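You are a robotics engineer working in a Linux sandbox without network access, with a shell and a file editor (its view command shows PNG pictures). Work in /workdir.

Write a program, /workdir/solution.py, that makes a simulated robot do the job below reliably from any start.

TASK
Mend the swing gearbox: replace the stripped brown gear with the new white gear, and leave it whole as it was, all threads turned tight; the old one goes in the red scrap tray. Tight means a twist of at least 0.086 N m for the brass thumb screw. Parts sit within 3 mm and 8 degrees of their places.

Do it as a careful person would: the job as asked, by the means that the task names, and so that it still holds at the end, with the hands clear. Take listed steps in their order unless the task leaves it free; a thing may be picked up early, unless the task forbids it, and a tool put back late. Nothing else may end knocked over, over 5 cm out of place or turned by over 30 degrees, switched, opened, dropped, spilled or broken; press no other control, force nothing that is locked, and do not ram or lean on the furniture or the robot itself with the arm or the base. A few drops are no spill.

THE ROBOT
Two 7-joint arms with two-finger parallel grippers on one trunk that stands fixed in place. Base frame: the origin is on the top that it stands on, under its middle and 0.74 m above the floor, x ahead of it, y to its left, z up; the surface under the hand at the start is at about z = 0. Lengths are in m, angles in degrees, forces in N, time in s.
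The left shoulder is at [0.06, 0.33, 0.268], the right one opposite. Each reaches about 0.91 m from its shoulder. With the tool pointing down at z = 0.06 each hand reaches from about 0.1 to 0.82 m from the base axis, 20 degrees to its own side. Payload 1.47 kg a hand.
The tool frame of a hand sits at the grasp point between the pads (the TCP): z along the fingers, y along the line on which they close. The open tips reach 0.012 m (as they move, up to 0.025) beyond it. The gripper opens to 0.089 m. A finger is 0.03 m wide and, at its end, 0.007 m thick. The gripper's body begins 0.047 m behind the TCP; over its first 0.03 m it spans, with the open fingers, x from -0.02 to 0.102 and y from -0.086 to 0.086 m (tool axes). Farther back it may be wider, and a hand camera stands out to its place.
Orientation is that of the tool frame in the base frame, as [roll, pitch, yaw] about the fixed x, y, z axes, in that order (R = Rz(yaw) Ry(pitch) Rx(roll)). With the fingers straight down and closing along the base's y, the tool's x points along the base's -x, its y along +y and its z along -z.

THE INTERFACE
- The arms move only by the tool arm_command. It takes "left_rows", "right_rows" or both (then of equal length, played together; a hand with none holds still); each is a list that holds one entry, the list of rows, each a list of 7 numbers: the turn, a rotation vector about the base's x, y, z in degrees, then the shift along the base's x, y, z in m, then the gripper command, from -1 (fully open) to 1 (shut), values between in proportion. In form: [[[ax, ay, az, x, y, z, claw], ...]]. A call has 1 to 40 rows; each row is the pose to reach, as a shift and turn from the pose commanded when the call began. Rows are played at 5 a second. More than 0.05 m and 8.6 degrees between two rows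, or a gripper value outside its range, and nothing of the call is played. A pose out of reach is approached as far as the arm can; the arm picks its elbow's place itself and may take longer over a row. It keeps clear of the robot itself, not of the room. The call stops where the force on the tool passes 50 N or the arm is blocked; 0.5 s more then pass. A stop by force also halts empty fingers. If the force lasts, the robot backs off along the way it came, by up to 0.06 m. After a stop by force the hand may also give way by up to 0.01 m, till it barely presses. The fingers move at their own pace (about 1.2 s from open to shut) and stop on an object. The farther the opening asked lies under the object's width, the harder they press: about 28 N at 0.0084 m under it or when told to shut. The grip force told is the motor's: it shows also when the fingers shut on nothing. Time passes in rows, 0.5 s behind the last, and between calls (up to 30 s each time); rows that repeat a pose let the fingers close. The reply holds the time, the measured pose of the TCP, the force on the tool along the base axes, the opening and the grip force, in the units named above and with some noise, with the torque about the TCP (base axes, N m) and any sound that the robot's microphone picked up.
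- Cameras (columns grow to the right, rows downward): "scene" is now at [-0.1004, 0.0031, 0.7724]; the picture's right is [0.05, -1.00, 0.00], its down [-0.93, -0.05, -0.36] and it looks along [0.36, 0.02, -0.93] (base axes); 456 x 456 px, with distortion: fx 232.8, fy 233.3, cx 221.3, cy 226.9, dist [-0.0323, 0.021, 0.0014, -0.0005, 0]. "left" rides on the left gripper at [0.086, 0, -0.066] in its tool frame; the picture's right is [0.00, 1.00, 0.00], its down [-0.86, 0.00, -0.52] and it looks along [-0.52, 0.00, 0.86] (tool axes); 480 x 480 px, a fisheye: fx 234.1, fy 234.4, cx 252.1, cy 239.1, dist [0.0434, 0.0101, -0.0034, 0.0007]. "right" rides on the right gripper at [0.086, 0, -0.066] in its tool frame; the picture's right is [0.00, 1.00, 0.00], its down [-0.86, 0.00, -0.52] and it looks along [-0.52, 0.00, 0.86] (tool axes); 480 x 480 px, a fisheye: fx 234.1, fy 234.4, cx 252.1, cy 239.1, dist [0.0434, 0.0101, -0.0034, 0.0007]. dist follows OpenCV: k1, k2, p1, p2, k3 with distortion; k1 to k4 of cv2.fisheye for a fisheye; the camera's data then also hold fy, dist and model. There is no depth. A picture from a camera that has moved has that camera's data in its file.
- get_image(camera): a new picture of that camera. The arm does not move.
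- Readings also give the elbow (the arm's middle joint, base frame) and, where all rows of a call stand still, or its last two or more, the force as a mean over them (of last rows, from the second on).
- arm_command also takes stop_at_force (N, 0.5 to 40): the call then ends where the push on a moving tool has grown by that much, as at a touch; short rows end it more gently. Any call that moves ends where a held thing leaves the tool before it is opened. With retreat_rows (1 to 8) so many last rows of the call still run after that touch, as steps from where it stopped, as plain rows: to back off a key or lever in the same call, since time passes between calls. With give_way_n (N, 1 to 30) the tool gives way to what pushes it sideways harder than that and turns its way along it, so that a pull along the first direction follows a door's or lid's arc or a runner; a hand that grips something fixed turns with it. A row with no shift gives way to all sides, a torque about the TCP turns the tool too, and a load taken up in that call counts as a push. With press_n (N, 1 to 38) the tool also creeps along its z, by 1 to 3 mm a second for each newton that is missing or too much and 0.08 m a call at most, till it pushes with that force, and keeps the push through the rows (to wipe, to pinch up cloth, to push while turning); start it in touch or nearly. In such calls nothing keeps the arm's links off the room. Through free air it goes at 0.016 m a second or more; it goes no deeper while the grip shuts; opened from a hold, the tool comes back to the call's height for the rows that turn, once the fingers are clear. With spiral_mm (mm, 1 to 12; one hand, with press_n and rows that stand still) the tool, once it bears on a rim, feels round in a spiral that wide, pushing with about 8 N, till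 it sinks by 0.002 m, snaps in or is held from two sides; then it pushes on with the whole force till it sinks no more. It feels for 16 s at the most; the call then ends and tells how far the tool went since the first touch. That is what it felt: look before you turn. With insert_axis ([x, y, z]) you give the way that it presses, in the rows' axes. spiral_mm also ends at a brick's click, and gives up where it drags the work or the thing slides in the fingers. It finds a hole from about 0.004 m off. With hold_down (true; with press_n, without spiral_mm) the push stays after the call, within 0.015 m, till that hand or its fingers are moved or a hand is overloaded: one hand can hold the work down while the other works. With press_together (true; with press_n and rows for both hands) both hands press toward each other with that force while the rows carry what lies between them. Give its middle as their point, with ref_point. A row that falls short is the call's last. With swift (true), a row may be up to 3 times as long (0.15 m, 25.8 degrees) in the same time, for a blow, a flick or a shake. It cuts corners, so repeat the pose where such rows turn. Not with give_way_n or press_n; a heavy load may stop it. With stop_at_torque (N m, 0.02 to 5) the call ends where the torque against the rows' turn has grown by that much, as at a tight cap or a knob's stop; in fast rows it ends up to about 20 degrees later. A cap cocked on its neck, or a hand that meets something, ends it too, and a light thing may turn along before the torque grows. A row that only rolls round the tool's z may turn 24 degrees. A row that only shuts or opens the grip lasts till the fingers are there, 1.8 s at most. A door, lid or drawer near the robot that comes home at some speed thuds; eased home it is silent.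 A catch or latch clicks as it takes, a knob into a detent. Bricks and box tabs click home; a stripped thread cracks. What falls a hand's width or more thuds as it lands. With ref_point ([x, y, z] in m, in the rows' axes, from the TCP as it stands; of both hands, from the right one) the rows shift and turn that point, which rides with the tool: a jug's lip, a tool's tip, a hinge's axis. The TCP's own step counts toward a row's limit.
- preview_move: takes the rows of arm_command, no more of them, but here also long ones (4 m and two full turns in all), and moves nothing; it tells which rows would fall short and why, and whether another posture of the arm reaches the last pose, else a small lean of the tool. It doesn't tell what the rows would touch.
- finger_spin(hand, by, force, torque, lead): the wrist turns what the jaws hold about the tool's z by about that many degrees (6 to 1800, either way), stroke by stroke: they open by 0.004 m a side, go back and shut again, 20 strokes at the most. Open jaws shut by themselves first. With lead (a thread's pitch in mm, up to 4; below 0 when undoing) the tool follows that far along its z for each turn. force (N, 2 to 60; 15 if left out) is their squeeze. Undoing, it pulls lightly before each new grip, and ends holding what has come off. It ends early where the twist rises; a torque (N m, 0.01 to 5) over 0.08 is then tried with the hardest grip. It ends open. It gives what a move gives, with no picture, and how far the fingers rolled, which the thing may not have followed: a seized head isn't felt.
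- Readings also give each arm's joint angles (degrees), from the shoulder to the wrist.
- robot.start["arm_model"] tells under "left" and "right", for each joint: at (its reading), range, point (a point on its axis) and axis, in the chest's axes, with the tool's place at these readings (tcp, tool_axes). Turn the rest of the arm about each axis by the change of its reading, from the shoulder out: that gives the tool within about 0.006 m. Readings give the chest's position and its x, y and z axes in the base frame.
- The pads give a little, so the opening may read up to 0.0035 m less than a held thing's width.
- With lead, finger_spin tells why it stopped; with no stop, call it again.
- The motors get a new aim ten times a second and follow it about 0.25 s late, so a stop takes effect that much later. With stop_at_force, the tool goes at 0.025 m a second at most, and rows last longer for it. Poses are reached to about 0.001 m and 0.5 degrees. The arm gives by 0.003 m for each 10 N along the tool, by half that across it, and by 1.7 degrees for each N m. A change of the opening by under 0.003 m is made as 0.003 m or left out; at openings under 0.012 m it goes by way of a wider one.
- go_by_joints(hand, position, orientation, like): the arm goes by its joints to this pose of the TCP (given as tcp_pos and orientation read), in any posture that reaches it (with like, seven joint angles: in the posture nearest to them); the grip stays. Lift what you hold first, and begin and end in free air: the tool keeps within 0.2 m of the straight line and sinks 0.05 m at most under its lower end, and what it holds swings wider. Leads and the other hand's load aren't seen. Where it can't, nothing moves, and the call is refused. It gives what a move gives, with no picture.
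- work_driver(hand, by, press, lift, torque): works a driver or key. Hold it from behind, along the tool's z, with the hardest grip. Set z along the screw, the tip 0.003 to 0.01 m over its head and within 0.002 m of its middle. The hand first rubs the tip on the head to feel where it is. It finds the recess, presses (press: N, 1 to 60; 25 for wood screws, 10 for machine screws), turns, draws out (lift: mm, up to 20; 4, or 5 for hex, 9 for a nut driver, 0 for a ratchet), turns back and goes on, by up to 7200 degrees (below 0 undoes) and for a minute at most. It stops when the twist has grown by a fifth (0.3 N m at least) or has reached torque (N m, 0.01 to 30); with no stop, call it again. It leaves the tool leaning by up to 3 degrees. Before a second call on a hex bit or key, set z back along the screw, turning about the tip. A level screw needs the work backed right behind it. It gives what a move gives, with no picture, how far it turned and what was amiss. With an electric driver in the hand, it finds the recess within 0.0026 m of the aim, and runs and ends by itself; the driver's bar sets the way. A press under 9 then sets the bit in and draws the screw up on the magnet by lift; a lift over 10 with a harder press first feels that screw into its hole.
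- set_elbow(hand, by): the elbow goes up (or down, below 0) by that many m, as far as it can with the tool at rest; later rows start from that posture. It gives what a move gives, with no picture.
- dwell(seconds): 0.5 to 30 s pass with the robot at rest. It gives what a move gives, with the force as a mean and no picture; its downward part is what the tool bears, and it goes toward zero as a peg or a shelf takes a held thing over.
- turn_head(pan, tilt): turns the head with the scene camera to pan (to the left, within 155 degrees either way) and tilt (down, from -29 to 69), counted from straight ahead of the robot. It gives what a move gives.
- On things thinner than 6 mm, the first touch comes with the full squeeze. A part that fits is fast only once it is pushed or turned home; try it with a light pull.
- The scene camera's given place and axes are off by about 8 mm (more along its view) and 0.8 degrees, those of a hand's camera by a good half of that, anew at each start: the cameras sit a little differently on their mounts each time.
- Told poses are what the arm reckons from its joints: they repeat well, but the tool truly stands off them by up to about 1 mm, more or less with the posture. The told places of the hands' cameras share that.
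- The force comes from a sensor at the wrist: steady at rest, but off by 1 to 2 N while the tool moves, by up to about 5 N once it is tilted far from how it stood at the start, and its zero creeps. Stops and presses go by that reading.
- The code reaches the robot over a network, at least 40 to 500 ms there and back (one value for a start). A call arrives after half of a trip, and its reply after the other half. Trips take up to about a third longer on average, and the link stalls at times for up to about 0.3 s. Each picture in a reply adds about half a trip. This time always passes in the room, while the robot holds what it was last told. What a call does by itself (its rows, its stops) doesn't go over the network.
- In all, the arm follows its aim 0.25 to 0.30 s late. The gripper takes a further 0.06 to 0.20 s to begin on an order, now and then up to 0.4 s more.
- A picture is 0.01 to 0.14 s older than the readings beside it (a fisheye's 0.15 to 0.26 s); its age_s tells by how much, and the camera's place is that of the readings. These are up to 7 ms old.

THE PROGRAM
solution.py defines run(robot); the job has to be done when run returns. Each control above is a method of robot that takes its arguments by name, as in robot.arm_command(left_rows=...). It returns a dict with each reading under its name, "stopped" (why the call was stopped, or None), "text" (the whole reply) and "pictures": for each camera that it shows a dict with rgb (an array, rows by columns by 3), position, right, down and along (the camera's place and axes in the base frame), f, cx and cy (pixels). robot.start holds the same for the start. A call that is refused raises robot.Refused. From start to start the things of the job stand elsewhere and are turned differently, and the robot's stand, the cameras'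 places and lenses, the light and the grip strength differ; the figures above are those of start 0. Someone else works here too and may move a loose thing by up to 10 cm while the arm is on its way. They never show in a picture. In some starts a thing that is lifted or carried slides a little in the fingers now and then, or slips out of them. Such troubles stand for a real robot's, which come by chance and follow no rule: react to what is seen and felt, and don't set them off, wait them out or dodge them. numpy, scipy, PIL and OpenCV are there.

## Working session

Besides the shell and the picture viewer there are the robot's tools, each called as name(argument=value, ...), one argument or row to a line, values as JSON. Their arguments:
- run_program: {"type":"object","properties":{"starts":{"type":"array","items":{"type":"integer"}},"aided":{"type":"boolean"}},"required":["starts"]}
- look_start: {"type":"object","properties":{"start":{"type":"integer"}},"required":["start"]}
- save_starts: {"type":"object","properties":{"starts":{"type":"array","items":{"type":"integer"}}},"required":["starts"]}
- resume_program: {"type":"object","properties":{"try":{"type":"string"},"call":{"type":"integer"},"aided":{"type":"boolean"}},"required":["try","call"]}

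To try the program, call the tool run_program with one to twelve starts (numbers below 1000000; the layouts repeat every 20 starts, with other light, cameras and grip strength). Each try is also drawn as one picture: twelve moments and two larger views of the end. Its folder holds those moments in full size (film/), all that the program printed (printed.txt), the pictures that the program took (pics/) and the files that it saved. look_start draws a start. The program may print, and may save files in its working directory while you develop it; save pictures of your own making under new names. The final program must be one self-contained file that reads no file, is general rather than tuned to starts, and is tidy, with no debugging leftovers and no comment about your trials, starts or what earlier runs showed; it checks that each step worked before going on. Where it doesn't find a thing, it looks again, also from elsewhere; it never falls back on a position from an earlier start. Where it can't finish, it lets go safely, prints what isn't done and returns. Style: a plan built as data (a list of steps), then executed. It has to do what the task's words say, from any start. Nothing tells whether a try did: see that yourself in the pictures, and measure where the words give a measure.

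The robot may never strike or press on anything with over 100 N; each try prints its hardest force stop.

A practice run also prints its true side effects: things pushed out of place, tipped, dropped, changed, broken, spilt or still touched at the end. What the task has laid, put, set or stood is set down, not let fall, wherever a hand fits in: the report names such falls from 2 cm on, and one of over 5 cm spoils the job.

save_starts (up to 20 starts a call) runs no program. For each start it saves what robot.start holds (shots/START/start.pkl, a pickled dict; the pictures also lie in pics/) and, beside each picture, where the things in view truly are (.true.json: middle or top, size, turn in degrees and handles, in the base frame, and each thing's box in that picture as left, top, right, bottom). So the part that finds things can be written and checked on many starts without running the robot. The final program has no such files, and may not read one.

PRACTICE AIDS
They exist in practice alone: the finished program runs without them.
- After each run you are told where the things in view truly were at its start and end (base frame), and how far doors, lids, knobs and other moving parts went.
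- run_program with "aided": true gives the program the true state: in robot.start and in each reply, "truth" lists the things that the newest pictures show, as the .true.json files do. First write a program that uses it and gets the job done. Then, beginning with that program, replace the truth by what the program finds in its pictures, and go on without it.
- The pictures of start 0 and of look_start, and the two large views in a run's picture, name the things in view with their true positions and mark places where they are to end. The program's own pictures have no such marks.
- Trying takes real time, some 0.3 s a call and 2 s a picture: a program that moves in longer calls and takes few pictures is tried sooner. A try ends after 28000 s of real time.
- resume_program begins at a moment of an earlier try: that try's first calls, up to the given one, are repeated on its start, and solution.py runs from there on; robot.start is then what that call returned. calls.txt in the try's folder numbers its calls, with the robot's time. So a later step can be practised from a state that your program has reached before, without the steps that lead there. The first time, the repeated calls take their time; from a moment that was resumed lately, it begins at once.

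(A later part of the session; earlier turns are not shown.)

run_program(
  starts=[74,75,76,77,78,79,80,81,82,83,84,85],
  aided=false,
)

```text
start 74: the program ran to its end; ended at 924 s after 498 calls; force stops 0; side effects: none; picture: runs/034_start74/film.png
truly, at the start (base frame, m): white gear middle [0.153, -0.185, 0.013], turned 85.0 degrees; cream gearbox cover middle [0.323, -0.133, 0.081], turned -90.0 degrees; brass thumb screw middle [0.283, -0.12, 0.081], turned -90.0 degrees; brass thumb screw middle [0.363, -0.12, 0.081], turned -90.0 degrees; black swing knob middle [0.323, -0.12, 0.105], turned -90.0 degrees; red scrap tray top [0.303, 0.135, 0.004], turned -90.0 degrees; leaflet middle [0.598, -0.207, 0.133], turned -88.0 degrees; red scrap tray middle [0.303, 0.135, 0.012], turned -90.0 degrees; screw block middle [0.368, -0.355, 0.009], turned -90.0 degrees; black dimmer knob middle [0.353, 0.295, 0.008], turned -90.0 degrees; cream fan regulator middle [0.273, 0.325, 0.02], turned -90.0 degrees; blue regulator knob middle [0.353, 0.355, 0.008], turned -55.0 degrees
truly, at the end (base frame, m): white gear middle [0.323, -0.12, 0.069], turned 25.0 degrees; cream gearbox cover middle [0.323, -0.133, 0.081], turned -90.0 degrees; brass thumb screw middle [0.283, -0.12, 0.081], turned 37.0 degrees; brass thumb screw middle [0.363, -0.12, 0.081], turned 35.0 degrees; black swing knob middle [0.323, -0.12, 0.105], turned -90.0 degrees; stripped brown gear middle [0.303, 0.135, 0.017], turned -90.0 degrees; red scrap tray top [0.303, 0.135, 0.004], turned -90.0 degrees; red scrap tray middle [0.303, 0.135, 0.012], turned -90.0 degrees; black dimmer knob middle [0.353, 0.295, 0.008], turned -90.0 degrees; white socket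 module middle [0.273, 0.41, 0.015], turned -90.0 degrees; cream fan regulator middle [0.273, 0.325, 0.02], turned -90.0 degrees; fan switchboard middle [0.333, 0.6, 0.023], turned -90.0 degrees; grey dimmer module middle [0.353, 0.42, 0.02], turned -90.0 degrees; blue regulator knob middle [0.353, 0.355, 0.008], turned -55.0 degrees; leaflet middle [0.598, -0.207, 0.133], turned -88.0 degrees
Done: find the gearbox, the screw block, the tray and the white gear.
Done: pull the knob off.
Done: take the near screw out.
Done: take the far screw out.
Done: lift the cover off.
Done: put the brown gear in the scrap tray.
Done: fit the white gear.
Mishap: the fingers didn't close on the cover.
Done: put the cover on.
Done: put the far screw in.
Done: start the far screw's thread.
Done: put the near screw in.
Done: start the near screw's thread.
Done: tighten the near screw.
Done: tighten the far screw.
Done: put the knob on.
Done: press the knob home.
Done: check the work.

start 75: the program ran to its end; ended at 899 s after 481 calls; force stops 0; side effects: none; picture: runs/034_start75/film.png
truly, at the start (base frame, m): white gear middle [0.203, -0.088, 0.013], turned 36.0 degrees; cream gearbox cover middle [0.323, -0.033, 0.081], turned -90.0 degrees; brass thumb screw middle [0.283, -0.02, 0.081], turned -90.0 degrees; brass thumb screw middle [0.363, -0.02, 0.081], turned -90.0 degrees; black swing knob middle [0.323, -0.02, 0.105], turned -90.0 degrees; red scrap tray top [0.197, 0.018, 0.004], turned 1.0 degrees; leaflet middle [0.535, 0.012, 0.133], turned -87.0 degrees; screw block middle [0.368, -0.255, 0.009], turned -90.0 degrees; black dimmer knob middle [0.353, 0.395, 0.008], turned -90.0 degrees; red scrap tray middle [0.197, 0.018, 0.012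], turned 1.0 degrees; cream fan regulator middle [0.273, 0.425, 0.02], turned -90.0 degrees; blue regulator knob middle [0.353, 0.455, 0.008], turned -55.0 degrees; grey dimmer module middle [0.353, 0.52, 0.02], turned -90.0 degrees
truly, at the end (base frame, m): white gear middle [0.323, -0.02, 0.069], turned 39.0 degrees; cream gearbox cover middle [0.323, -0.033, 0.081], turned -90.0 degrees; brass thumb screw middle [0.283, -0.02, 0.081], turned 37.0 degrees; brass thumb screw middle [0.363, -0.02, 0.081], turned 11.0 degrees; black swing knob middle [0.323, -0.02, 0.105], turned -90.0 degrees; stripped brown gear middle [0.197, 0.017, 0.017], turned -90.0 degrees; red scrap tray top [0.197, 0.018, 0.004], turned 1.0 degrees; red scrap tray middle [0.197, 0.018, 0.012], turned 1.0 degrees; white socket module middle [0.273, 0.51, 0.015], turned -90.0 degrees; cream fan regulator middle [0.273, 0.425, 0.02], turned -90.0 degrees; grey dimmer module middle [0.353, 0.52, 0.02], turned -90.0 degrees; blue regulator knob middle [0.353, 0.455, 0.008], turned -55.0 degrees; leaflet middle [0.535, 0.012, 0.133], turned -87.0 degrees; black dimmer knob middle [0.353, 0.395, 0.008], turned -90.0 degrees; screw block middle [0.368, -0.255, 0.009], turned -90.0 degrees; fan switchboard middle [0.333, 0.7, 0.023], turned -90.0 degrees
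Done: find the gearbox, the screw block, the tray and the white gear.
Done: pull the knob off.
Done: take the near screw out.
Done: take the far screw out.
Done: lift the cover off.
Done: put the brown gear in the scrap tray.
Done: fit the white gear.
Done: put the cover on.
Done: put the far screw in.
Done: start the far screw's thread.
Done: put the near screw in.
Done: start the near screw's thread.
Done: tighten the near screw.
Done: tighten the far screw.
Done: put the knob on.
Done: press the knob home.
Done: check the work.

start 76: the program ran to its end; ended at 1066 s after 475 calls; force stops 0; side effects: none; picture: runs/034_start76/film.png
truly, at the start (base frame, m): white gear middle [0.103, -0.16, 0.013], turned 130.0 degrees; cream gearbox cover middle [0.323, -0.033, 0.081], turned -90.0 degrees; brass thumb screw middle [0.283, -0.02, 0.081], turned -90.0 degrees; brass thumb screw middle [0.363, -0.02, 0.081], turned -90.0 degrees; black swing knob middle [0.323, -0.02, 0.105], turned -90.0 degrees; red scrap tray top [0.303, 0.235, 0.004], turned -90.0 degrees; leaflet middle [0.511, 0.105, 0.133], turned -89.0 degrees; red scrap tray middle [0.303, 0.235, 0.012], turned -90.0 degrees; black dimmer knob middle [0.353, 0.395, 0.008], turned -90.0 degrees; screw block middle [0.368, -0.255, 0.009], turned -90.0 degrees; cream fan regulator middle [0.273, 0.425, 0.02], turned -90.0 degrees; blue regulator knob middle [0.353, 0.455, 0.008], turned -55.0 degrees; grey dimmer module middle [0.353, 0.52, 0.02], turned -90.0 degrees; white socket module middle [0.273, 0.51, 0.015], turned -90.0 degrees
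truly, at the end (base frame, m): white gear middle [0.323, -0.02, 0.069], turned 134.0 degrees; cream gearbox cover middle [0.323, -0.033, 0.081], turned -90.0 degrees; brass thumb screw middle [0.283, -0.02, 0.081], turned 29.0 degrees; brass thumb screw middle [0.363, -0.02, 0.081], turned 19.0 degrees; black swing knob middle [0.323, -0.02, 0.105], turned -90.0 degrees; stripped brown gear middle [0.303, 0.235, 0.017], turned -90.0 degrees; red scrap tray top [0.303, 0.235, 0.004], turned -90.0 degrees; red scrap tray middle [0.303, 0.235, 0.012], turned -90.0 degrees; leaflet middle [0.511, 0.105, 0.133], turned -89.0 degrees; white socket module middle [0.273, 0.51, 0.015], turned -90.0 degrees; black dimmer knob middle [0.353, 0.395, 0.008], turned -90.0 degrees; cream fan regulator middle [0.273, 0.425, 0.02], turned -90.0 degrees; grey dimmer module middle [0.353, 0.52, 0.02], turned -90.0 degrees; blue regulator knob middle [0.353, 0.455, 0.008], turned -55.0 degrees; fan switchboard middle [0.333, 0.7, 0.023], turned -90.0 degrees
Done: find the gearbox, the screw block, the tray and the white gear.
Done: pull the knob off.
Done: take the near screw out.
Done: take the far screw out.
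Done: lift the cover off.
Done: put the brown gear in the scrap tray.
Done: fit the white gear.
Done: put the cover on.
Done: put the far screw in.
Done: start the far screw's thread.
Done: put the near screw in.
Done: start the near screw's thread.
Done: tighten the near screw.
Done: tighten the far screw.
Done: put the knob on.
Done: press the knob home.
Done: check the work.

start 77: the program ran to its end; ended at 934 s after 469 calls; force stops 0; side effects: none; picture: runs/034_start77/film.png
truly, at the start (base frame, m): white gear middle [0.419, -0.188, 0.013], turned 172.0 degrees; cream gearbox cover middle [0.323, -0.233, 0.081], turned -90.0 degrees; brass thumb screw middle [0.283, -0.22, 0.081], turned -90.0 degrees; brass thumb screw middle [0.363, -0.22, 0.081], turned -90.0 degrees; black swing knob middle [0.323, -0.22, 0.105], turned -90.0 degrees; red scrap tray top [0.303, 0.035, 0.004], turned -90.0 degrees; screw block middle [0.368, -0.455, 0.009], turned -90.0 degrees; red scrap tray middle [0.303, 0.035, 0.012], turned -90.0 degrees; leaflet middle [0.589, -0.248, 0.133], turned -78.0 degrees
truly, at the end (base frame, m): white gear middle [0.323, -0.22, 0.069], turned 95.0 degrees; cream gearbox cover middle [0.323, -0.233, 0.081], turned -91.0 degrees; brass thumb screw middle [0.283, -0.22, 0.081], turned 15.0 degrees; brass thumb screw middle [0.363, -0.22, 0.081], turned 41.0 degrees; black swing knob middle [0.323, -0.22, 0.105], turned -91.0 degrees; stripped brown gear middle [0.304, 0.035, 0.017], turned -90.0 degrees; red scrap tray top [0.303, 0.035, 0.004], turned -90.0 degrees; red scrap tray middle [0.303, 0.035, 0.012], turned -90.0 degrees; black dimmer knob middle [0.353, 0.195, 0.008], turned -90.0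 degrees; fan switchboard middle [0.333, 0.5, 0.023], turned -90.0 degrees; cream fan regulator middle [0.273, 0.225, 0.02], turned -90.0 degrees; blue regulator knob middle [0.353, 0.255, 0.008], turned -55.0 degrees; white socket module middle [0.273, 0.31, 0.015], turned -90.0 degrees; grey dimmer module middle [0.353, 0.32, 0.02], turned -90.0 degrees; leaflet middle [0.589, -0.248, 0.133], turned -78.0 degrees
Done: find the gearbox, the screw block, the tray and the white gear.
Done: pull the knob off.
Done: take the near screw out.
Done: take the far screw out.
Done: lift the cover off.
Done: put the brown gear in the scrap tray.
Done: fit the white gear.
Done: put the cover on.
Done: put the far screw in.
Done: start the far screw's thread.
Done: put the near screw in.
Done: start the near screw's thread.
Done: tighten the near screw.
Done: tighten the far screw.
Done: put the knob on.
Done: press the knob home.
Done: check the work.

start 78: the program ran to its end; ended at 947 s after 479 calls; force stops 0; side effects: none; picture: runs/034_start78/film.png
truly, at the start (base frame, m): white gear middle [0.328, -0.255, 0.013], turned -69.0 degrees; cream gearbox cover middle [0.323, -0.133, 0.081], turned -90.0 degrees; brass thumb screw middle [0.283, -0.12, 0.081], turned -90.0 degrees; brass thumb screw middle [0.363, -0.12, 0.081], turned -90.0 degrees; black swing knob middle [0.323, -0.12, 0.105], turned -90.0 degrees; red scrap tray top [0.303, 0.135, 0.004], turned -90.0 degrees; red scrap tray middle [0.303, 0.135, 0.012], turned -90.0 degrees; screw block middle [0.368, -0.355, 0.009], turned -90.0 degrees; leaflet middle [0.587, -0.103, 0.133], turned -77.0 degrees; black dimmer knob middle [0.353, 0.295, 0.008], turned -90.0 degrees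; cream fan regulator middle [0.273, 0.325, 0.02], turned -90.0 degrees; blue regulator knob middle [0.353, 0.355, 0.008], turned -55.0 degrees; grey dimmer module middle [0.353, 0.42, 0.02], turned -90.0 degrees
truly, at the end (base frame, m): white gear middle [0.323, -0.12, 0.069], turned -70.0 degrees; cream gearbox cover middle [0.323, -0.133, 0.081], turned -90.0 degrees; brass thumb screw middle [0.283, -0.12, 0.081], turned 42.0 degrees; brass thumb screw middle [0.363, -0.12, 0.081], turned 32.0 degrees; black swing knob middle [0.323, -0.12, 0.105], turned -90.0 degrees; stripped brown gear middle [0.303, 0.134, 0.017], turned -90.0 degrees; red scrap tray top [0.303, 0.135, 0.004], turned -90.0 degrees; red scrap tray middle [0.303, 0.135, 0.012], turned -90.0 degrees; black dimmer knob middle [0.353, 0.295, 0.008], turned -90.0 degrees; white socket module middle [0.273, 0.41, 0.015], turned -90.0 degrees; cream fan regulator middle [0.273, 0.325, 0.02], turned -90.0 degrees; fan switchboard middle [0.333, 0.6, 0.023], turned -90.0 degrees; grey dimmer module middle [0.353, 0.42, 0.02], turned -90.0 degrees; blue regulator knob middle [0.353, 0.355, 0.008], turned -55.0 degrees; leaflet middle [0.587, -0.103, 0.133], turned -77.0 degrees
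Done: find the gearbox, the screw block, the tray and the white gear.
Done: pull the knob off.
Done: take the near screw out.
Done: take the far screw out.
Done: lift the cover off.
Done: put the brown gear in the scrap tray.
Done: fit the white gear.
Done: put the cover on.
Done: put the far screw in.
Done: start the far screw's thread.
Done: put the near screw in.
Done: start the near screw's thread.
Done: tighten the near screw.
Done: tighten the far screw.
Done: put the knob on.
Done: press the knob home.
Done: check the work.

start 79: the program ran to its end; ended at 1012 s after 480 calls; force stops 0; side effects: none; picture: runs/034_start79/film.png
truly, at the start (base frame, m): white gear middle [0.126, -0.142, 0.013], turned -151.0 degrees; cream gearbox cover middle [0.323, -0.183, 0.081], turned -90.0 degrees; brass thumb screw middle [0.283, -0.17, 0.081], turned -90.0 degrees; brass thumb screw middle [0.363, -0.17, 0.081], turned -90.0 degrees; black swing knob middle [0.323, -0.17, 0.105], turned -90.0 degrees; red scrap tray top [0.303, 0.085, 0.004], turned -90.0 degrees; screw block middle [0.368, -0.405, 0.009], turned -90.0 degrees; leaflet middle [0.615, -0.091, 0.133], turned -89.0 degrees; red scrap tray middle [0.303, 0.085, 0.012], turned -90.0 degrees; black dimmer knob middle [0.353, 0.245, 0.008], turned -90.0 degrees
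truly, at the end (base frame, m): white gear middle [0.323, -0.17, 0.069], turned -150.0 degrees; cream gearbox cover middle [0.323, -0.183, 0.081], turned -90.0 degrees; brass thumb screw middle [0.283, -0.17, 0.081], turned 37.0 degrees; brass thumb screw middle [0.363, -0.17, 0.081], turned 43.0 degrees; black swing knob middle [0.323, -0.17, 0.105], turned -90.0 degrees; stripped brown gear middle [0.305, 0.084, 0.017], turned -91.0 degrees; red scrap tray top [0.303, 0.085, 0.004], turned -90.0 degrees; red scrap tray middle [0.303, 0.085, 0.012], turned -90.0 degrees; black dimmer knob middle [0.353, 0.245, 0.008], turned -90.0 degrees; cream fan regulator middle [0.273, 0.275, 0.02], turned -90.0 degrees; fan switchboard middle [0.333, 0.55, 0.023], turned -90.0 degrees; white socket module middle [0.273, 0.36, 0.015], turned -90.0 degrees; leaflet middle [0.615, -0.091, 0.133], turned -89.0 degrees; blue regulator knob middle [0.353, 0.305, 0.008], turned -55.0 degrees; grey dimmer module middle [0.353, 0.37, 0.02], turned -90.0 degrees
Done: find the gearbox, the screw block, the tray and the white gear.
Done: pull the knob off.
Done: take the near screw out.
Done: take the far screw out.
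Done: lift the cover off.
Done: put the brown gear in the scrap tray.
Done: fit the white gear.
Done: put the cover on.
Done: put the far screw in.
Done: start the far screw's thread.
Done: put the near screw in.
Done: start the near screw's thread.
Done: tighten the near screw.
Done: tighten the far screw.
Done: put the knob on.
Done: press the knob home.
Done: check the work.

start 80: the program ran to its end; ended at 926 s after 496 calls; force stops 0; side effects: none; picture: runs/034_start80/film.png
truly, at the start (base frame, m): white gear middle [0.213, -0.068, 0.013], turned -113.0 degrees; cream gearbox cover middle [0.323, -0.133, 0.081], turned -90.0 degrees; brass thumb screw middle [0.283, -0.12, 0.081], turned -90.0 degrees; brass thumb screw middle [0.363, -0.12, 0.081], turned -90.0 degrees; black swing knob middle [0.323, -0.12, 0.105], turned -90.0 degrees; red scrap tray top [0.303, 0.135, 0.004], turned -90.0 degrees; screw block middle [0.368, -0.355, 0.009], turned -90.0 degrees; leaflet middle [0.593, -0.018, 0.133], turned -95.0 degrees; red scrap tray middle [0.303, 0.135, 0.012], turned -90.0 degrees; black dimmer knob middle [0.353, 0.295, 0.008], turned -90.0 degrees; cream fan regulator middle [0.273, 0.325, 0.02], turned -90.0 degrees; blue regulator knob middle [0.353, 0.355, 0.008], turned -55.0 degrees
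truly, at the end (base frame, m): white gear middle [0.323, -0.12, 0.069], turned -113.0 degrees; cream gearbox cover middle [0.323, -0.133, 0.08], turned -91.0 degrees; brass thumb screw middle [0.283, -0.12, 0.081], turned 12.0 degrees; brass thumb screw middle [0.363, -0.12, 0.081], turned 27.0 degrees; black swing knob middle [0.323, -0.12, 0.105], turned -90.0 degrees; stripped brown gear middle [0.303, 0.135, 0.017], turned -89.0 degrees; red scrap tray top [0.303, 0.135, 0.004], turned -90.0 degrees; red scrap tray middle [0.303, 0.135, 0.012], turned -90.0 degrees; black dimmer knob middle [0.353, 0.295, 0.008], turned -90.0 degrees; white socket module middle [0.273, 0.41, 0.015], turned -90.0 degrees; cream fan regulator middle [0.273, 0.325, 0.02], turned -90.0 degrees; leaflet middle [0.593, -0.018, 0.133], turned -95.0 degrees; fan switchboard middle [0.333, 0.6, 0.023], turned -90.0 degrees; grey dimmer module middle [0.353, 0.42, 0.02], turned -90.0 degrees; blue regulator knob middle [0.353, 0.355, 0.008], turned -55.0 degrees
Done: find the gearbox, the screw block, the tray and the white gear.
Done: pull the knob off.
Done: take the near screw out.
Done: take the far screw out.
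Done: lift the cover off.
Done: put the brown gear in the scrap tray.
Done: fit the white gear.
Done: put the cover on.
Done: put the far screw in.
Done: start the far screw's thread.
Done: put the near screw in.
Done: start the near screw's thread.
Done: tighten the near screw.
Done: tighten the far screw.
Done: put the knob on.
Done: press the knob home.
Done: check the work.

start 81: the program ran to its end; ended at 926 s after 479 calls; force stops 0; side effects: none; picture: runs/034_start81/film.png
truly, at the start (base frame, m): white gear middle [0.42, -0.003, 0.013], turned -106.0 degrees; cream gearbox cover middle [0.323, -0.033, 0.081], turned -90.0 degrees; brass thumb screw middle [0.283, -0.02, 0.081], turned -90.0 degrees; brass thumb screw middle [0.363, -0.02, 0.081], turned -90.0 degrees; black swing knob middle [0.323, -0.02, 0.105], turned -90.0 degrees; red scrap tray top [0.208, 0.029, 0.004], turned -142.0 degrees; leaflet middle [0.624, 0.011, 0.133], turned -87.0 degrees; screw block middle [0.368, -0.255, 0.009], turned -90.0 degrees; red scrap tray middle [0.208, 0.029, 0.012], turned -142.0 degrees; black dimmer knob middle [0.353, 0.395, 0.008], turned -90.0 degrees
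truly, at the end (base frame, m): white gear middle [0.323, -0.02, 0.069], turned 164.0 degrees; cream gearbox cover middle [0.323, -0.033, 0.081], turned -90.0 degrees; brass thumb screw middle [0.283, -0.02, 0.081], turned 42.0 degrees; brass thumb screw middle [0.363, -0.02, 0.081], turned 18.0 degrees; black swing knob middle [0.323, -0.02, 0.105], turned -90.0 degrees; stripped brown gear middle [0.206, 0.028, 0.017], turned -90.0 degrees; red scrap tray top [0.208, 0.029, 0.004], turned -142.0 degrees; red scrap tray middle [0.208, 0.029, 0.012], turned -142.0 degrees; white socket module middle [0.273, 0.51, 0.015], turned -90.0 degrees; cream fan regulator middle [0.273, 0.425, 0.02], turned -90.0 degrees; grey dimmer module middle [0.353, 0.52, 0.02], turned -90.0 degrees; blue regulator knob middle [0.353, 0.455, 0.008], turned -55.0 degrees; black dimmer knob middle [0.353, 0.395, 0.008], turned -90.0 degrees; screw block middle [0.368, -0.255, 0.009], turned -90.0 degrees; fan switchboard middle [0.333, 0.7, 0.023], turned -90.0 degrees
Done: find the gearbox, the screw block, the tray and the white gear.
Done: pull the knob off.
Done: take the near screw out.
Done: take the far screw out.
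Done: lift the cover off.
Done: put the brown gear in the scrap tray.
Done: fit the white gear.
Done: put the cover on.
Done: put the far screw in.
Done: start the far screw's thread.
Done: put the near screw in.
Done: start the near screw's thread.
Done: tighten the near screw.
Done: tighten the far screw.
Done: put the knob on.
Done: press the knob home.
Done: check the work.

start 82: the program ran to its end; ended at 922 s after 462 calls; force stops 0; side effects: none; picture: runs/034_start82/film.png
truly, at the start (base frame, m): white gear middle [0.186, -0.126, 0.013], turned -101.0 degrees; cream gearbox cover middle [0.323, -0.133, 0.081], turned -90.0 degrees; brass thumb screw middle [0.283, -0.12, 0.081], turned -90.0 degrees; brass thumb screw middle [0.363, -0.12, 0.081], turned -90.0 degrees; black swing knob middle [0.323, -0.12, 0.105], turned -90.0 degrees; red scrap tray top [0.303, 0.135, 0.004], turned -90.0 degrees; leaflet middle [0.573, -0.05, 0.133], turned -81.0 degrees; red scrap tray middle [0.303, 0.135, 0.012], turned -90.0 degrees; screw block middle [0.368, -0.355, 0.009], turned -90.0 degrees; black dimmer knob middle [0.353, 0.295, 0.008], turned -90.0 degrees
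truly, at the end (base frame, m): white gear middle [0.323, -0.12, 0.069], turned -92.0 degrees; cream gearbox cover middle [0.323, -0.133, 0.081], turned -90.0 degrees; brass thumb screw middle [0.283, -0.12, 0.081], turned 34.0 degrees; brass thumb screw middle [0.363, -0.12, 0.081], turned 34.0 degrees; black swing knob middle [0.323, -0.12, 0.105], turned -90.0 degrees; stripped brown gear middle [0.302, 0.134, 0.017], turned -91.0 degrees; red scrap tray top [0.303, 0.135, 0.004], turned -90.0 degrees; red scrap tray middle [0.303, 0.135, 0.012], turned -90.0 degrees; black dimmer knob middle [0.353, 0.295, 0.008], turned -90.0 degrees; white socket module middle [0.273, 0.41, 0.015], turned -90.0 degrees; leaflet middle [0.573, -0.05, 0.133], turned -81.0 degrees; cream fan regulator middle [0.273, 0.325, 0.02], turned -90.0 degrees; fan switchboard middle [0.333, 0.6, 0.023], turned -90.0 degrees; grey dimmer module middle [0.353, 0.42, 0.02], turned -90.0 degrees; blue regulator knob middle [0.353, 0.355, 0.008], turned -55.0 degrees
Done: find the gearbox, the screw block, the tray and the white gear.
Done: pull the knob off.
Done: take the near screw out.
Done: take the far screw out.
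Done: lift the cover off.
Done: put the brown gear in the scrap tray.
Done: fit the white gear.
Done: put the cover on.
Done: put the far screw in.
Done: start the far screw's thread.
Done: put the near screw in.
Done: start the near screw's thread.
Done: tighten the near screw.
Done: tighten the far screw.
Done: put the knob on.
Done: press the knob home.
Done: check the work.

start 83: the program ran to its end; ended at 1097 s after 483 calls; force stops 0; side effects: none; picture: runs/034_start83/film.png
truly, at the start (base frame, m): white gear middle [0.431, -0.069, 0.013], turned -171.0 degrees; cream gearbox cover middle [0.323, -0.133, 0.081], turned -90.0 degrees; brass thumb screw middle [0.283, -0.12, 0.081], turned -90.0 degrees; brass thumb screw middle [0.363, -0.12, 0.081], turned -90.0 degrees; black swing knob middle [0.323, -0.12, 0.105], turned -90.0 degrees; red scrap tray top [0.303, 0.135, 0.004], turned -90.0 degrees; screw block middle [0.368, -0.355, 0.009], turned -90.0 degrees; red scrap tray middle [0.303, 0.135, 0.012], turned -90.0 degrees; leaflet middle [0.602, -0.111, 0.133], turned -98.0 degrees; black dimmer knob middle [0.353, 0.295, 0.008], turned -90.0 degrees; cream fan regulator middle [0.273, 0.325, 0.02], turned -90.0 degrees
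truly, at the end (base frame, m): white gear middle [0.323, -0.12, 0.069], turned -95.0 degrees; cream gearbox cover middle [0.323, -0.133, 0.081], turned -91.0 degrees; brass thumb screw middle [0.283, -0.12, 0.081], turned 17.0 degrees; brass thumb screw middle [0.363, -0.12, 0.081], turned 33.0 degrees; black swing knob middle [0.323, -0.12, 0.105], turned -90.0 degrees; stripped brown gear middle [0.304, 0.135, 0.017], turned -90.0 degrees; red scrap tray top [0.303, 0.135, 0.004], turned -90.0 degrees; red scrap tray middle [0.303, 0.135, 0.012], turned -90.0 degrees; black dimmer knob middle [0.353, 0.295, 0.008], turned -90.0 degrees; white socket module middle [0.273, 0.41, 0.015], turned -90.0 degrees; cream fan regulator middle [0.273, 0.325, 0.02], turned -90.0 degrees; fan switchboard middle [0.333, 0.6, 0.023], turned -90.0 degrees; grey dimmer module middle [0.353, 0.42, 0.02], turned -90.0 degrees; blue regulator knob middle [0.353, 0.355, 0.008], turned -55.0 degrees; leaflet middle [0.602, -0.111, 0.133], turned -98.0 degrees
Done: find the gearbox, the screw block, the tray and the white gear.
Done: pull the knob off.
Done: take the near screw out.
Done: take the far screw out.
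Done: lift the cover off.
Done: put the brown gear in the scrap tray.
Done: fit the white gear.
Done: put the cover on.
Done: put the far screw in.
Done: start the far screw's thread.
Done: put the near screw in.
Done: start the near screw's thread.
Done: tighten the near screw.
Done: tighten the far screw.
Done: put the knob on.
Done: press the knob home.
Done: check the work.

start 84: the program ran to its end; ended at 959 s after 454 calls; force stops 0; side effects: none; picture: runs/034_start84/film.png
truly, at the start (base frame, m): white gear middle [0.251, -0.268, 0.013], turned -141.0 degrees; cream gearbox cover middle [0.323, -0.183, 0.081], turned -90.0 degrees; brass thumb screw middle [0.283, -0.17, 0.081], turned -90.0 degrees; brass thumb screw middle [0.363, -0.17, 0.081], turned -90.0 degrees; black swing knob middle [0.323, -0.17, 0.105], turned -90.0 degrees; red scrap tray top [0.303, 0.085, 0.004], turned -90.0 degrees; screw block middle [0.368, -0.405, 0.009], turned -90.0 degrees; leaflet middle [0.564, -0.168, 0.133], turned -83.0 degrees; red scrap tray middle [0.303, 0.085, 0.012], turned -90.0 degrees; black dimmer knob middle [0.353, 0.245, 0.008], turned -90.0 degrees; blue regulator knob middle [0.353, 0.305, 0.008], turned -55.0 degrees
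truly, at the end (base frame, m): white gear middle [0.323, -0.17, 0.069], turned -140.0 degrees; cream gearbox cover middle [0.323, -0.183, 0.081], turned -90.0 degrees; brass thumb screw middle [0.283, -0.17, 0.081], turned 37.0 degrees; brass thumb screw middle [0.363, -0.17, 0.081], turned 42.0 degrees; black swing knob middle [0.323, -0.17, 0.105], turned -90.0 degrees; stripped brown gear middle [0.303, 0.084, 0.017], turned -90.0 degrees; red scrap tray top [0.303, 0.085, 0.004], turned -90.0 degrees; red scrap tray middle [0.303, 0.085, 0.012], turned -90.0 degrees; black dimmer knob middle [0.353, 0.245, 0.008], turned -90.0 degrees; cream fan regulator middle [0.273, 0.275, 0.02], turned -90.0 degrees; fan switchboard middle [0.333, 0.55, 0.023], turned -90.0 degrees; white socket module middle [0.273, 0.36, 0.015], turned -90.0 degrees; leaflet middle [0.564, -0.168, 0.133], turned -83.0 degrees; blue regulator knob middle [0.353, 0.305, 0.008], turned -55.0 degrees; grey dimmer module middle [0.353, 0.37, 0.02], turned -90.0 degrees
Done: find the gearbox, the screw block, the tray and the white gear.
Done: pull the knob off.
Done: take the near screw out.
Done: take the far screw out.
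Done: lift the cover off.
Done: put the brown gear in the scrap tray.
Done: fit the white gear.
Done: put the cover on.
Done: put the far screw in.
Done: start the far screw's thread.
Done: put the near screw in.
Done: start the near screw's thread.
Done: tighten the near screw.
Done: tighten the far screw.
Done: put the knob on.
Done: press the knob home.
Done: check the work.

start 85: the program ran to its end; ended at 907 s after 507 calls; force stops 0; side effects: none; picture: runs/034_start85/film.png
truly, at the start (base frame, m): white gear middle [0.145, -0.019, 0.013], turned 167.0 degrees; cream gearbox cover middle [0.323, -0.033, 0.081], turned -90.0 degrees; brass thumb screw middle [0.283, -0.02, 0.081], turned -90.0 degrees; brass thumb screw middle [0.363, -0.02, 0.081], turned -90.0 degrees; black swing knob middle [0.323, -0.02, 0.105], turned -90.0 degrees; red scrap tray top [0.303, 0.235, 0.004], turned -90.0 degrees; screw block middle [0.368, -0.255, 0.009], turned -90.0 degrees; red scrap tray middle [0.303, 0.235, 0.012], turned -90.0 degrees; black dimmer knob middle [0.353, 0.395, 0.008], turned -90.0 degrees; leaflet middle [0.588, 0.051, 0.133], turned -88.0 degrees; cream fan regulator middle [0.273, 0.425, 0.02], turned -90.0 degrees; blue regulator knob middle [0.353, 0.455, 0.008], turned -55.0 degrees; grey dimmer module middle [0.353, 0.52, 0.02], turned -90.0 degrees; white socket module middle [0.273, 0.51, 0.015], turned -90.0 degrees
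truly, at the end (base frame, m): white gear middle [0.323, -0.02, 0.069], turned 168.0 degrees; cream gearbox cover middle [0.323, -0.033, 0.081], turned -90.0 degrees; brass thumb screw middle [0.283, -0.02, 0.081], turned 27.0 degrees; brass thumb screw middle [0.363, -0.02, 0.081], turned 23.0 degrees; black swing knob middle [0.323, -0.02, 0.105], turned -91.0 degrees; stripped brown gear middle [0.305, 0.235, 0.017], turned -90.0 degrees; red scrap tray top [0.303, 0.235, 0.004], turned -90.0 degrees; red scrap tray middle [0.303, 0.235, 0.012], turned -90.0 degrees; white socket module middle [0.273, 0.51, 0.015], turned -90.0 degrees; black dimmer knob middle [0.353, 0.395, 0.008], turned -90.0 degrees; cream fan regulator middle [0.273, 0.425, 0.02], turned -90.0 degrees; leaflet middle [0.588, 0.051, 0.133], turned -88.0 degrees; grey dimmer module middle [0.353, 0.52, 0.02], turned -90.0 degrees; blue regulator knob middle [0.353, 0.455, 0.008], turned -55.0 degrees; fan switchboard middle [0.333, 0.7, 0.023], turned -90.0 degrees
Done: find the gearbox, the screw block, the tray and the white gear.
Done: pull the knob off.
Done: take the near screw out.
Done: take the far screw out.
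Done: lift the cover off.
Done: put the brown gear in the scrap tray.
Done: fit the white gear.
Done: put the cover on.
Done: put the far screw in.
Done: start the far screw's thread.
Done: put the near screw in.
Done: start the near screw's thread.
Done: tighten the near screw.
Done: tighten the far screw.
Done: put the knob on.
Done: press the knob home.
Done: check the work.
```

run_program(
  starts=[86,87,88,89,90,91,92,93],
  aided=false,
)

```text
start 86: the program ran to its end; ended at 946 s after 481 calls; force stops 0; side effects: none; picture: runs/035_start86/film.png
truly, at the start (base frame, m): white gear middle [0.373, -0.099, 0.013], turned -129.0 degrees; cream gearbox cover middle [0.273, -0.083, 0.081], turned -90.0 degrees; brass thumb screw middle [0.233, -0.07, 0.081], turned -90.0 degrees; brass thumb screw middle [0.313, -0.07, 0.081], turned -90.0 degrees; black swing knob middle [0.273, -0.07, 0.105], turned -90.0 degrees; red scrap tray top [0.253, 0.185, 0.004], turned -90.0 degrees; leaflet middle [0.512, 0.051, 0.133], turned -91.0 degrees; red scrap tray middle [0.253, 0.185, 0.012], turned -90.0 degrees; screw block middle [0.318, -0.305, 0.009], turned -90.0 degrees; black dimmer knob middle [0.303, 0.345, 0.008], turned -90.0 degrees; cream fan regulator middle [0.223, 0.375, 0.02], turned -90.0 degrees; blue regulator knob middle [0.303, 0.405, 0.008], turned -55.0 degrees
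truly, at the end (base frame, m): white gear middle [0.273, -0.07, 0.069], turned 140.0 degrees; cream gearbox cover middle [0.273, -0.083, 0.081], turned -90.0 degrees; brass thumb screw middle [0.233, -0.07, 0.081], turned 34.0 degrees; brass thumb screw middle [0.313, -0.07, 0.081], turned 24.0 degrees; black swing knob middle [0.273, -0.07, 0.105], turned -89.0 degrees; stripped brown gear middle [0.253, 0.185, 0.017], turned -90.0 degrees; red scrap tray top [0.253, 0.185, 0.004], turned -90.0 degrees; red scrap tray middle [0.253, 0.185, 0.012], turned -90.0 degrees; leaflet middle [0.512, 0.051, 0.133], turned -91.0 degrees; white socket module middle [0.223, 0.46, 0.015], turned -90.0 degrees; black dimmer knob middle [0.303, 0.345, 0.008], turned -90.0 degrees; grey dimmer module middle [0.303, 0.47, 0.02], turned -90.0 degrees; cream fan regulator middle [0.223, 0.375, 0.02], turned -90.0 degrees; blue regulator knob middle [0.303, 0.405, 0.008], turned -55.0 degrees; fan switchboard middle [0.283, 0.65, 0.023], turned -90.0 degrees
Done: find the gearbox, the screw block, the tray and the white gear.
Done: pull the knob off.
Done: take the near screw out.
Done: take the far screw out.
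Done: lift the cover off.
Done: put the brown gear in the scrap tray.
Done: fit the white gear.
Done: put the cover on.
Done: put the far screw in.
Done: start the far screw's thread.
Done: put the near screw in.
Done: start the near screw's thread.
Done: tighten the near screw.
Done: tighten the far screw.
Done: put the knob on.
Done: press the knob home.
Done: check the work.

start 87: the program ran to its end; ended at 901 s after 479 calls; force stops 0; side effects: none; picture: runs/035_start87/film.png
truly, at the start (base frame, m): white gear middle [0.331, -0.145, 0.013], turned 81.0 degrees; cream gearbox cover middle [0.273, -0.083, 0.081], turned -90.0 degrees; brass thumb screw middle [0.233, -0.07, 0.081], turned -90.0 degrees; brass thumb screw middle [0.313, -0.07, 0.081], turned -90.0 degrees; black swing knob middle [0.273, -0.07, 0.105], turned -90.0 degrees; red scrap tray top [0.253, 0.185, 0.004], turned -90.0 degrees; leaflet middle [0.538, 0.045, 0.133], turned -101.0 degrees; red scrap tray middle [0.253, 0.185, 0.012], turned -90.0 degrees; screw block middle [0.318, -0.305, 0.009], turned -90.0 degrees; black dimmer knob middle [0.303, 0.345, 0.008], turned -90.0 degrees
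truly, at the end (base frame, m): white gear middle [0.273, -0.07, 0.069], turned 82.0 degrees; cream gearbox cover middle [0.273, -0.083, 0.081], turned -90.0 degrees; brass thumb screw middle [0.233, -0.07, 0.081], turned 28.0 degrees; brass thumb screw middle [0.313, -0.07, 0.081], turned 23.0 degrees; black swing knob middle [0.273, -0.07, 0.105], turned -90.0 degrees; stripped brown gear middle [0.254, 0.185, 0.017], turned -90.0 degrees; red scrap tray top [0.253, 0.185, 0.004], turned -90.0 degrees; red scrap tray middle [0.253, 0.185, 0.012], turned -90.0 degrees; white socket module middle [0.223, 0.46, 0.015], turned -90.0 degrees; black dimmer knob middle [0.303, 0.345, 0.008], turned -90.0 degrees; grey dimmer module middle [0.303, 0.47, 0.02], turned -90.0 degrees; leaflet middle [0.538, 0.045, 0.133], turned -101.0 degrees; cream fan regulator middle [0.223, 0.375, 0.02], turned -90.0 degrees; blue regulator knob middle [0.303, 0.405, 0.008], turned -55.0 degrees; fan switchboard middle [0.283, 0.65, 0.023], turned -90.0 degrees
Done: find the gearbox, the screw block, the tray and the white gear.
Done: pull the knob off.
Done: take the near screw out.
Done: take the far screw out.
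Done: lift the cover off.
Done: put the brown gear in the scrap tray.
Done: fit the white gear.
Done: put the cover on.
Done: put the far screw in.
Done: start the far screw's thread.
Done: put the near screw in.
Done: start the near screw's thread.
Done: tighten the near screw.
Done: tighten the far screw.
Done: put the knob on.
Done: press the knob home.
Done: check the work.

start 88: the program ran to its end; ended at 951 s after 466 calls; force stops 0; side effects: none; picture: runs/035_start88/film.png
truly, at the start (base frame, m): white gear middle [0.115, -0.043, 0.013], turned -120.0 degrees; cream gearbox cover middle [0.273, -0.083, 0.081], turned -90.0 degrees; brass thumb screw middle [0.233, -0.07, 0.081], turned -90.0 degrees; brass thumb screw middle [0.313, -0.07, 0.081], turned -90.0 degrees; black swing knob middle [0.273, -0.07, 0.105], turned -90.0 degrees; red scrap tray top [0.253, 0.185, 0.004], turned -90.0 degrees; leaflet middle [0.513, -0.092, 0.133], turned -90.0 degrees; screw block middle [0.318, -0.305, 0.009], turned -90.0 degrees; red scrap tray middle [0.253, 0.185, 0.012], turned -90.0 degrees; black dimmer knob middle [0.303, 0.345, 0.008], turned -90.0 degrees
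truly, at the end (base frame, m): white gear middle [0.273, -0.07, 0.069], turned -120.0 degrees; cream gearbox cover middle [0.272, -0.083, 0.081], turned -91.0 degrees; brass thumb screw middle [0.233, -0.07, 0.081], turned 41.0 degrees; brass thumb screw middle [0.313, -0.07, 0.081], turned 26.0 degrees; black swing knob middle [0.273, -0.07, 0.105], turned -88.0 degrees; stripped brown gear middle [0.253, 0.185, 0.017], turned -90.0 degrees; red scrap tray top [0.253, 0.185, 0.004], turned -90.0 degrees; red scrap tray middle [0.253, 0.185, 0.012], turned -90.0 degrees; white socket module middle [0.223, 0.46, 0.015], turned -90.0 degrees; black dimmer knob middle [0.303, 0.345, 0.008], turned -90.0 degrees; grey dimmer module middle [0.303, 0.47, 0.02], turned -90.0 degrees; cream fan regulator middle [0.223, 0.375, 0.02], turned -90.0 degrees; blue regulator knob middle [0.303, 0.405, 0.008], turned -55.0 degrees; fan switchboard middle [0.283, 0.65, 0.023], turned -90.0 degrees; leaflet middle [0.513, -0.092, 0.133], turned -90.0 degrees
Done: find the gearbox, the screw block, the tray and the white gear.
Done: pull the knob off.
Done: take the near screw out.
Done: take the far screw out.
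Done: lift the cover off.
Done: put the brown gear in the scrap tray.
Done: fit the white gear.
Done: put the cover on.
Done: put the far screw in.
Done: start the far screw's thread.
Done: put the near screw in.
Done: start the near screw's thread.
Done: tighten the near screw.
Done: tighten the far screw.
Done: put the knob on.
Done: press the knob home.
Done: check the work.

start 89: the program ran to its end; ended at 448 s after 258 calls; force stops 0; side effects: none; picture: runs/035_start89/film.png
truly, at the start (base frame, m): white gear middle [0.187, -0.226, 0.013], turned 35.0 degrees; cream gearbox cover middle [0.323, -0.133, 0.081], turned -90.0 degrees; brass thumb screw middle [0.283, -0.12, 0.081], turned -90.0 degrees; brass thumb screw middle [0.363, -0.12, 0.081], turned -90.0 degrees; black swing knob middle [0.323, -0.12, 0.105], turned -90.0 degrees; red scrap tray top [0.303, 0.135, 0.004], turned -90.0 degrees; leaflet middle [0.616, -0.207, 0.133], turned -88.0 degrees; screw block middle [0.368, -0.355, 0.009], turned -90.0 degrees; red scrap tray middle [0.303, 0.135, 0.012], turned -90.0 degrees; black dimmer knob middle [0.353, 0.295, 0.008], turned -90.0 degrees; cream fan regulator middle [0.273, 0.325, 0.02], turned -90.0 degrees; blue regulator knob middle [0.353, 0.355, 0.008], turned -55.0 degrees; grey dimmer module middle [0.353, 0.42, 0.02], turned -90.0 degrees
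truly, at the end (base frame, m): black crank gear middle [0.323, -0.144, 0.055], turned -90.0 degrees; white gear middle [0.187, -0.226, 0.013], turned 35.0 degrees; cream gearbox cover middle [0.076, 0.051, 0.009], turned 56.0 degrees; brass thumb screw middle [0.368, -0.378, 0.024], turned -103.0 degrees; brass thumb screw middle [0.368, -0.333, 0.024], turned -101.0 degrees; black swing knob middle [0.218, -0.04, 0.01], turned -90.0 degrees; stripped brown gear middle [0.323, -0.12, 0.069], turned -90.0 degrees; red scrap tray top [0.303, 0.135, 0.004], turned -90.0 degrees; screw block middle [0.368, -0.355, 0.009], turned -90.0 degrees; white socket module middle [0.273, 0.41, 0.015], turned -90.0 degrees; fan switchboard middle [0.333, 0.6, 0.023], turned -90.0 degrees; grey dimmer module middle [0.353, 0.42, 0.02], turned -90.0 degrees; cream fan regulator middle [0.273, 0.325, 0.02], turned -90.0 degrees; blue regulator knob middle [0.353, 0.355, 0.008], turned -55.0 degrees; black dimmer knob middle [0.353, 0.295, 0.008], turned -90.0 degrees; small black guard middle [0.363, -0.87, 0.02], turned -90.0 degrees
Done: find the gearbox, the screw block, the tray and the white gear.
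Done: pull the knob off.
Done: take the near screw out.
Done: take the far screw out.
Mishap: the cover slipped out of the fingers.
Stopped: the cover is nowhere to be seen.
Not done: lift the cover off; put the brown gear in the scrap tray; fit the white gear; put the cover on; put the far screw in; start the far screw's thread; put the near screw in; start the near screw's thread; tighten the near screw; tighten the far screw; put the knob on; press the knob home; check the work.

start 90: the program ran to its end; ended at 1083 s after 476 calls; force stops 0; side effects: none; picture: runs/035_start90/film.png
truly, at the start (base frame, m): white gear middle [0.463, 0.012, 0.013], turned 28.0 degrees; cream gearbox cover middle [0.323, -0.133, 0.081], turned -90.0 degrees; brass thumb screw middle [0.283, -0.12, 0.081], turned -90.0 degrees; brass thumb screw middle [0.363, -0.12, 0.081], turned -90.0 degrees; black swing knob middle [0.323, -0.12, 0.105], turned -90.0 degrees; red scrap tray top [0.303, 0.135, 0.004], turned -90.0 degrees; leaflet middle [0.57, -0.232, 0.133], turned -90.0 degrees; red scrap tray middle [0.303, 0.135, 0.012], turned -90.0 degrees; screw block middle [0.368, -0.355, 0.009], turned -90.0 degrees; black dimmer knob middle [0.353, 0.295, 0.008], turned -90.0 degrees; cream fan regulator middle [0.273, 0.325, 0.02], turned -90.0 degrees; blue regulator knob middle [0.353, 0.355, 0.008], turned -55.0 degrees
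truly, at the end (base frame, m): white gear middle [0.323, -0.12, 0.069], turned 28.0 degrees; cream gearbox cover middle [0.323, -0.133, 0.081], turned -90.0 degrees; brass thumb screw middle [0.283, -0.12, 0.081], turned 35.0 degrees; brass thumb screw middle [0.363, -0.12, 0.081], turned 33.0 degrees; black swing knob middle [0.323, -0.12, 0.105], turned -90.0 degrees; stripped brown gear middle [0.303, 0.134, 0.017], turned -90.0 degrees; red scrap tray top [0.303, 0.135, 0.004], turned -90.0 degrees; red scrap tray middle [0.303, 0.135, 0.012], turned -90.0 degrees; black dimmer knob middle [0.353, 0.295, 0.008], turned -90.0 degrees; white socket module middle [0.273, 0.41, 0.015], turned -90.0 degrees; cream fan regulator middle [0.273, 0.325, 0.02], turned -90.0 degrees; fan switchboard middle [0.333, 0.6, 0.023], turned -90.0 degrees; grey dimmer module middle [0.353, 0.42, 0.02], turned -90.0 degrees; blue regulator knob middle [0.353, 0.355, 0.008], turned -55.0 degrees; leaflet middle [0.57, -0.232, 0.133], turned -90.0 degrees
Done: find the gearbox, the screw block, the tray and the white gear.
Done: pull the knob off.
Done: take the near screw out.
Done: take the far screw out.
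Done: lift the cover off.
Done: put the brown gear in the scrap tray.
Done: fit the white gear.
Done: put the cover on.
Done: put the far screw in.
Done: start the far screw's thread.
Done: put the near screw in.
Done: start the near screw's thread.
Done: tighten the near screw.
Done: tighten the far screw.
Done: put the knob on.
Done: press the knob home.
Done: check the work.

start 91: the program ran to its end; ended at 998 s after 471 calls; force stops 0; side effects: none; picture: runs/035_start91/film.png
truly, at the start (base frame, m): white gear middle [0.265, 0.053, 0.013], turned 31.0 degrees; cream gearbox cover middle [0.323, -0.033, 0.081], turned -90.0 degrees; brass thumb screw middle [0.283, -0.02, 0.081], turned -90.0 degrees; brass thumb screw middle [0.363, -0.02, 0.081], turned -90.0 degrees; black swing knob middle [0.323, -0.02, 0.105], turned -90.0 degrees; red scrap tray top [0.303, 0.235, 0.004], turned -90.0 degrees; leaflet middle [0.601, -0.108, 0.133], turned -86.0 degrees; screw block middle [0.368, -0.255, 0.009], turned -90.0 degrees; red scrap tray middle [0.303, 0.235, 0.012], turned -90.0 degrees; black dimmer knob middle [0.353, 0.395, 0.008], turned -90.0 degrees; cream fan regulator middle [0.273, 0.425, 0.02], turned -90.0 degrees; blue regulator knob middle [0.353, 0.455, 0.008], turned -55.0 degrees; grey dimmer module middle [0.353, 0.52, 0.02], turned -90.0 degrees; white socket module middle [0.273, 0.51, 0.015], turned -90.0 degrees
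truly, at the end (base frame, m): white gear middle [0.323, -0.02, 0.069], turned -58.0 degrees; cream gearbox cover middle [0.323, -0.033, 0.081], turned -90.0 degrees; brass thumb screw middle [0.283, -0.02, 0.081], turned 29.0 degrees; brass thumb screw middle [0.363, -0.02, 0.081], turned 8.0 degrees; black swing knob middle [0.323, -0.02, 0.105], turned -90.0 degrees; stripped brown gear middle [0.303, 0.237, 0.017], turned -90.0 degrees; red scrap tray top [0.303, 0.235, 0.004], turned -90.0 degrees; red scrap tray middle [0.303, 0.235, 0.012], turned -90.0 degrees; white socket module middle [0.273, 0.51, 0.015], turned -90.0 degrees; black dimmer knob middle [0.353, 0.395, 0.008], turned -90.0 degrees; cream fan regulator middle [0.273, 0.425, 0.02], turned -90.0 degrees; grey dimmer module middle [0.353, 0.52, 0.02], turned -90.0 degrees; blue regulator knob middle [0.353, 0.455, 0.008], turned -55.0 degrees; fan switchboard middle [0.333, 0.7, 0.023], turned -90.0 degrees
Done: find the gearbox, the screw block, the tray and the white gear.
Done: pull the knob off.
Done: take the near screw out.
Done: take the far screw out.
Done: lift the cover off.
Done: put the brown gear in the scrap tray.
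Done: fit the white gear.
Done: put the cover on.
Done: put the far screw in.
Done: start the far screw's thread.
Done: put the near screw in.
Done: start the near screw's thread.
Done: tighten the near screw.
Done: tighten the far screw.
Done: put the knob on.
Done: press the knob home.
Done: check the work.

start 92: the program ran to its end; ended at 629 s after 372 calls; force stops 0; side effects: none; picture: runs/035_start92/film.png
truly, at the start (base frame, m): white gear middle [0.316, -0.167, 0.013], turned 156.0 degrees; cream gearbox cover middle [0.323, -0.033, 0.081], turned -90.0 degrees; brass thumb screw middle [0.283, -0.02, 0.081], turned -90.0 degrees; brass thumb screw middle [0.363, -0.02, 0.081], turned -90.0 degrees; black swing knob middle [0.323, -0.02, 0.105], turned -90.0 degrees; red scrap tray top [0.226, -0.017, 0.004], turned 100.0 degrees; screw block middle [0.368, -0.255, 0.009], turned -90.0 degrees; leaflet middle [0.587, -0.015, 0.133], turned -103.0 degrees; red scrap tray middle [0.226, -0.017, 0.012], turned 100.0 degrees; black dimmer knob middle [0.353, 0.395, 0.008], turned -90.0 degrees; cream fan regulator middle [0.273, 0.425, 0.02], turned -90.0 degrees
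truly, at the end (base frame, m): black crank gear middle [0.323, -0.044, 0.055], turned -90.0 degrees; white gear middle [0.316, -0.167, 0.013], turned 156.0 degrees; cream gearbox cover middle [0.112, 0.065, 0.008], turned -113.0 degrees; brass thumb screw middle [0.369, -0.276, 0.024], turned -106.0 degrees; brass thumb screw middle [0.369, -0.233, 0.024], turned -110.0 degrees; black swing knob middle [0.215, 0.092, 0.01], turned -89.0 degrees; stripped brown gear middle [0.323, -0.02, 0.069], turned -90.0 degrees; red scrap tray top [0.226, -0.017, 0.004], turned 100.0 degrees; red scrap tray middle [0.226, -0.017, 0.012], turned 100.0 degrees; white socket module middle [0.273, 0.51, 0.015], turned -90.0 degrees; cream fan regulator middle [0.273, 0.425, 0.02], turned -90.0 degrees; grey dimmer module middle [0.353, 0.52, 0.02], turned -90.0 degrees; blue regulator knob middle [0.353, 0.455, 0.008], turned -55.0 degrees; black dimmer knob middle [0.353, 0.395, 0.008], turned -90.0 degrees; fan switchboard middle [0.333, 0.7, 0.023], turned -90.0 degrees
Done: find the gearbox, the screw block, the tray and the white gear.
Done: pull the knob off.
Done: take the near screw out.
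Done: take the far screw out.
Mishap: the cover slipped out of the fingers.
Mishap: the fingers didn't close on the cover.
Mishap: the fingers didn't close on the cover.
Mishap: the fingers didn't close on the cover.
Mishap: the fingers didn't close on the cover.
Mishap: the fingers didn't close on the cover.
Mishap: the fingers didn't close on the cover.
Mishap: the fingers didn't close on the cover.
Stopped: it went wrong 8 times.
Not done: lift the cover off; put the brown gear in the scrap tray; fit the white gear; put the cover on; put the far screw in; start the far screw's thread; put the near screw in; start the near screw's thread; tighten the near screw; tighten the far screw; put the knob on; press the knob home; check the work.

start 93: the program ran to its end; ended at 988 s after 704 calls; force stops 0; side effects: none; picture: runs/035_start93/film.png
truly, at the start (base frame, m): white gear middle [0.117, -0.207, 0.013], turned -165.0 degrees; cream gearbox cover middle [0.323, -0.033, 0.081], turned -90.0 degrees; brass thumb screw middle [0.283, -0.02, 0.081], turned -90.0 degrees; brass thumb screw middle [0.363, -0.02, 0.081], turned -90.0 degrees; black swing knob middle [0.323, -0.02, 0.105], turned -90.0 degrees; red scrap tray top [0.303, 0.235, 0.004], turned -90.0 degrees; red scrap tray middle [0.303, 0.235, 0.012], turned -90.0 degrees; screw block middle [0.368, -0.255, 0.009], turned -90.0 degrees; leaflet middle [0.611, 0.023, 0.133], turned -92.0 degrees; black dimmer knob middle [0.353, 0.395, 0.008], turned -90.0 degrees; cream fan regulator middle [0.273, 0.425, 0.02], turned -90.0 degrees
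truly, at the end (base frame, m): white gear middle [0.323, -0.02, 0.069], turned 104.0 degrees; cream gearbox cover middle [0.323, -0.033, 0.081], turned -90.0 degrees; brass thumb screw middle [0.283, -0.02, 0.081], turned 115.0 degrees; brass thumb screw middle [0.363, -0.02, 0.081], turned 24.0 degrees; black swing knob middle [0.323, -0.02, 0.105], turned -105.0 degrees; stripped brown gear middle [0.304, 0.235, 0.017], turned -90.0 degrees; red scrap tray top [0.303, 0.235, 0.004], turned -90.0 degrees; red scrap tray middle [0.303, 0.235, 0.012], turned -90.0 degrees; black dimmer knob middle [0.353, 0.395, 0.008], turned -90.0 degrees; white socket module middle [0.273, 0.51, 0.015], turned -90.0 degrees; cream fan regulator middle [0.273, 0.425, 0.02], turned -90.0 degrees; grey dimmer module middle [0.353, 0.52, 0.02], turned -90.0 degrees; blue regulator knob middle [0.353, 0.455, 0.008], turned -55.0 degrees; leaflet middle [0.611, 0.023, 0.133], turned -92.0 degrees; fan switchboard middle [0.333, 0.7, 0.023], turned -90.0 degrees
Done: find the gearbox, the screw block, the tray and the white gear.
Done: pull the knob off.
Done: take the near screw out.
Done: take the far screw out.
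Done: lift the cover off.
Done: put the brown gear in the scrap tray.
Done: fit the white gear.
Done: put the cover on.
Done: put the far screw in.
Done: start the far screw's thread.
Done: put the near screw in.
Done: start the near screw's thread.
Done: tighten the near screw.
Done: tighten the far screw.
Done: put the knob on.
Done: press the knob home.
Done: check the work.
```

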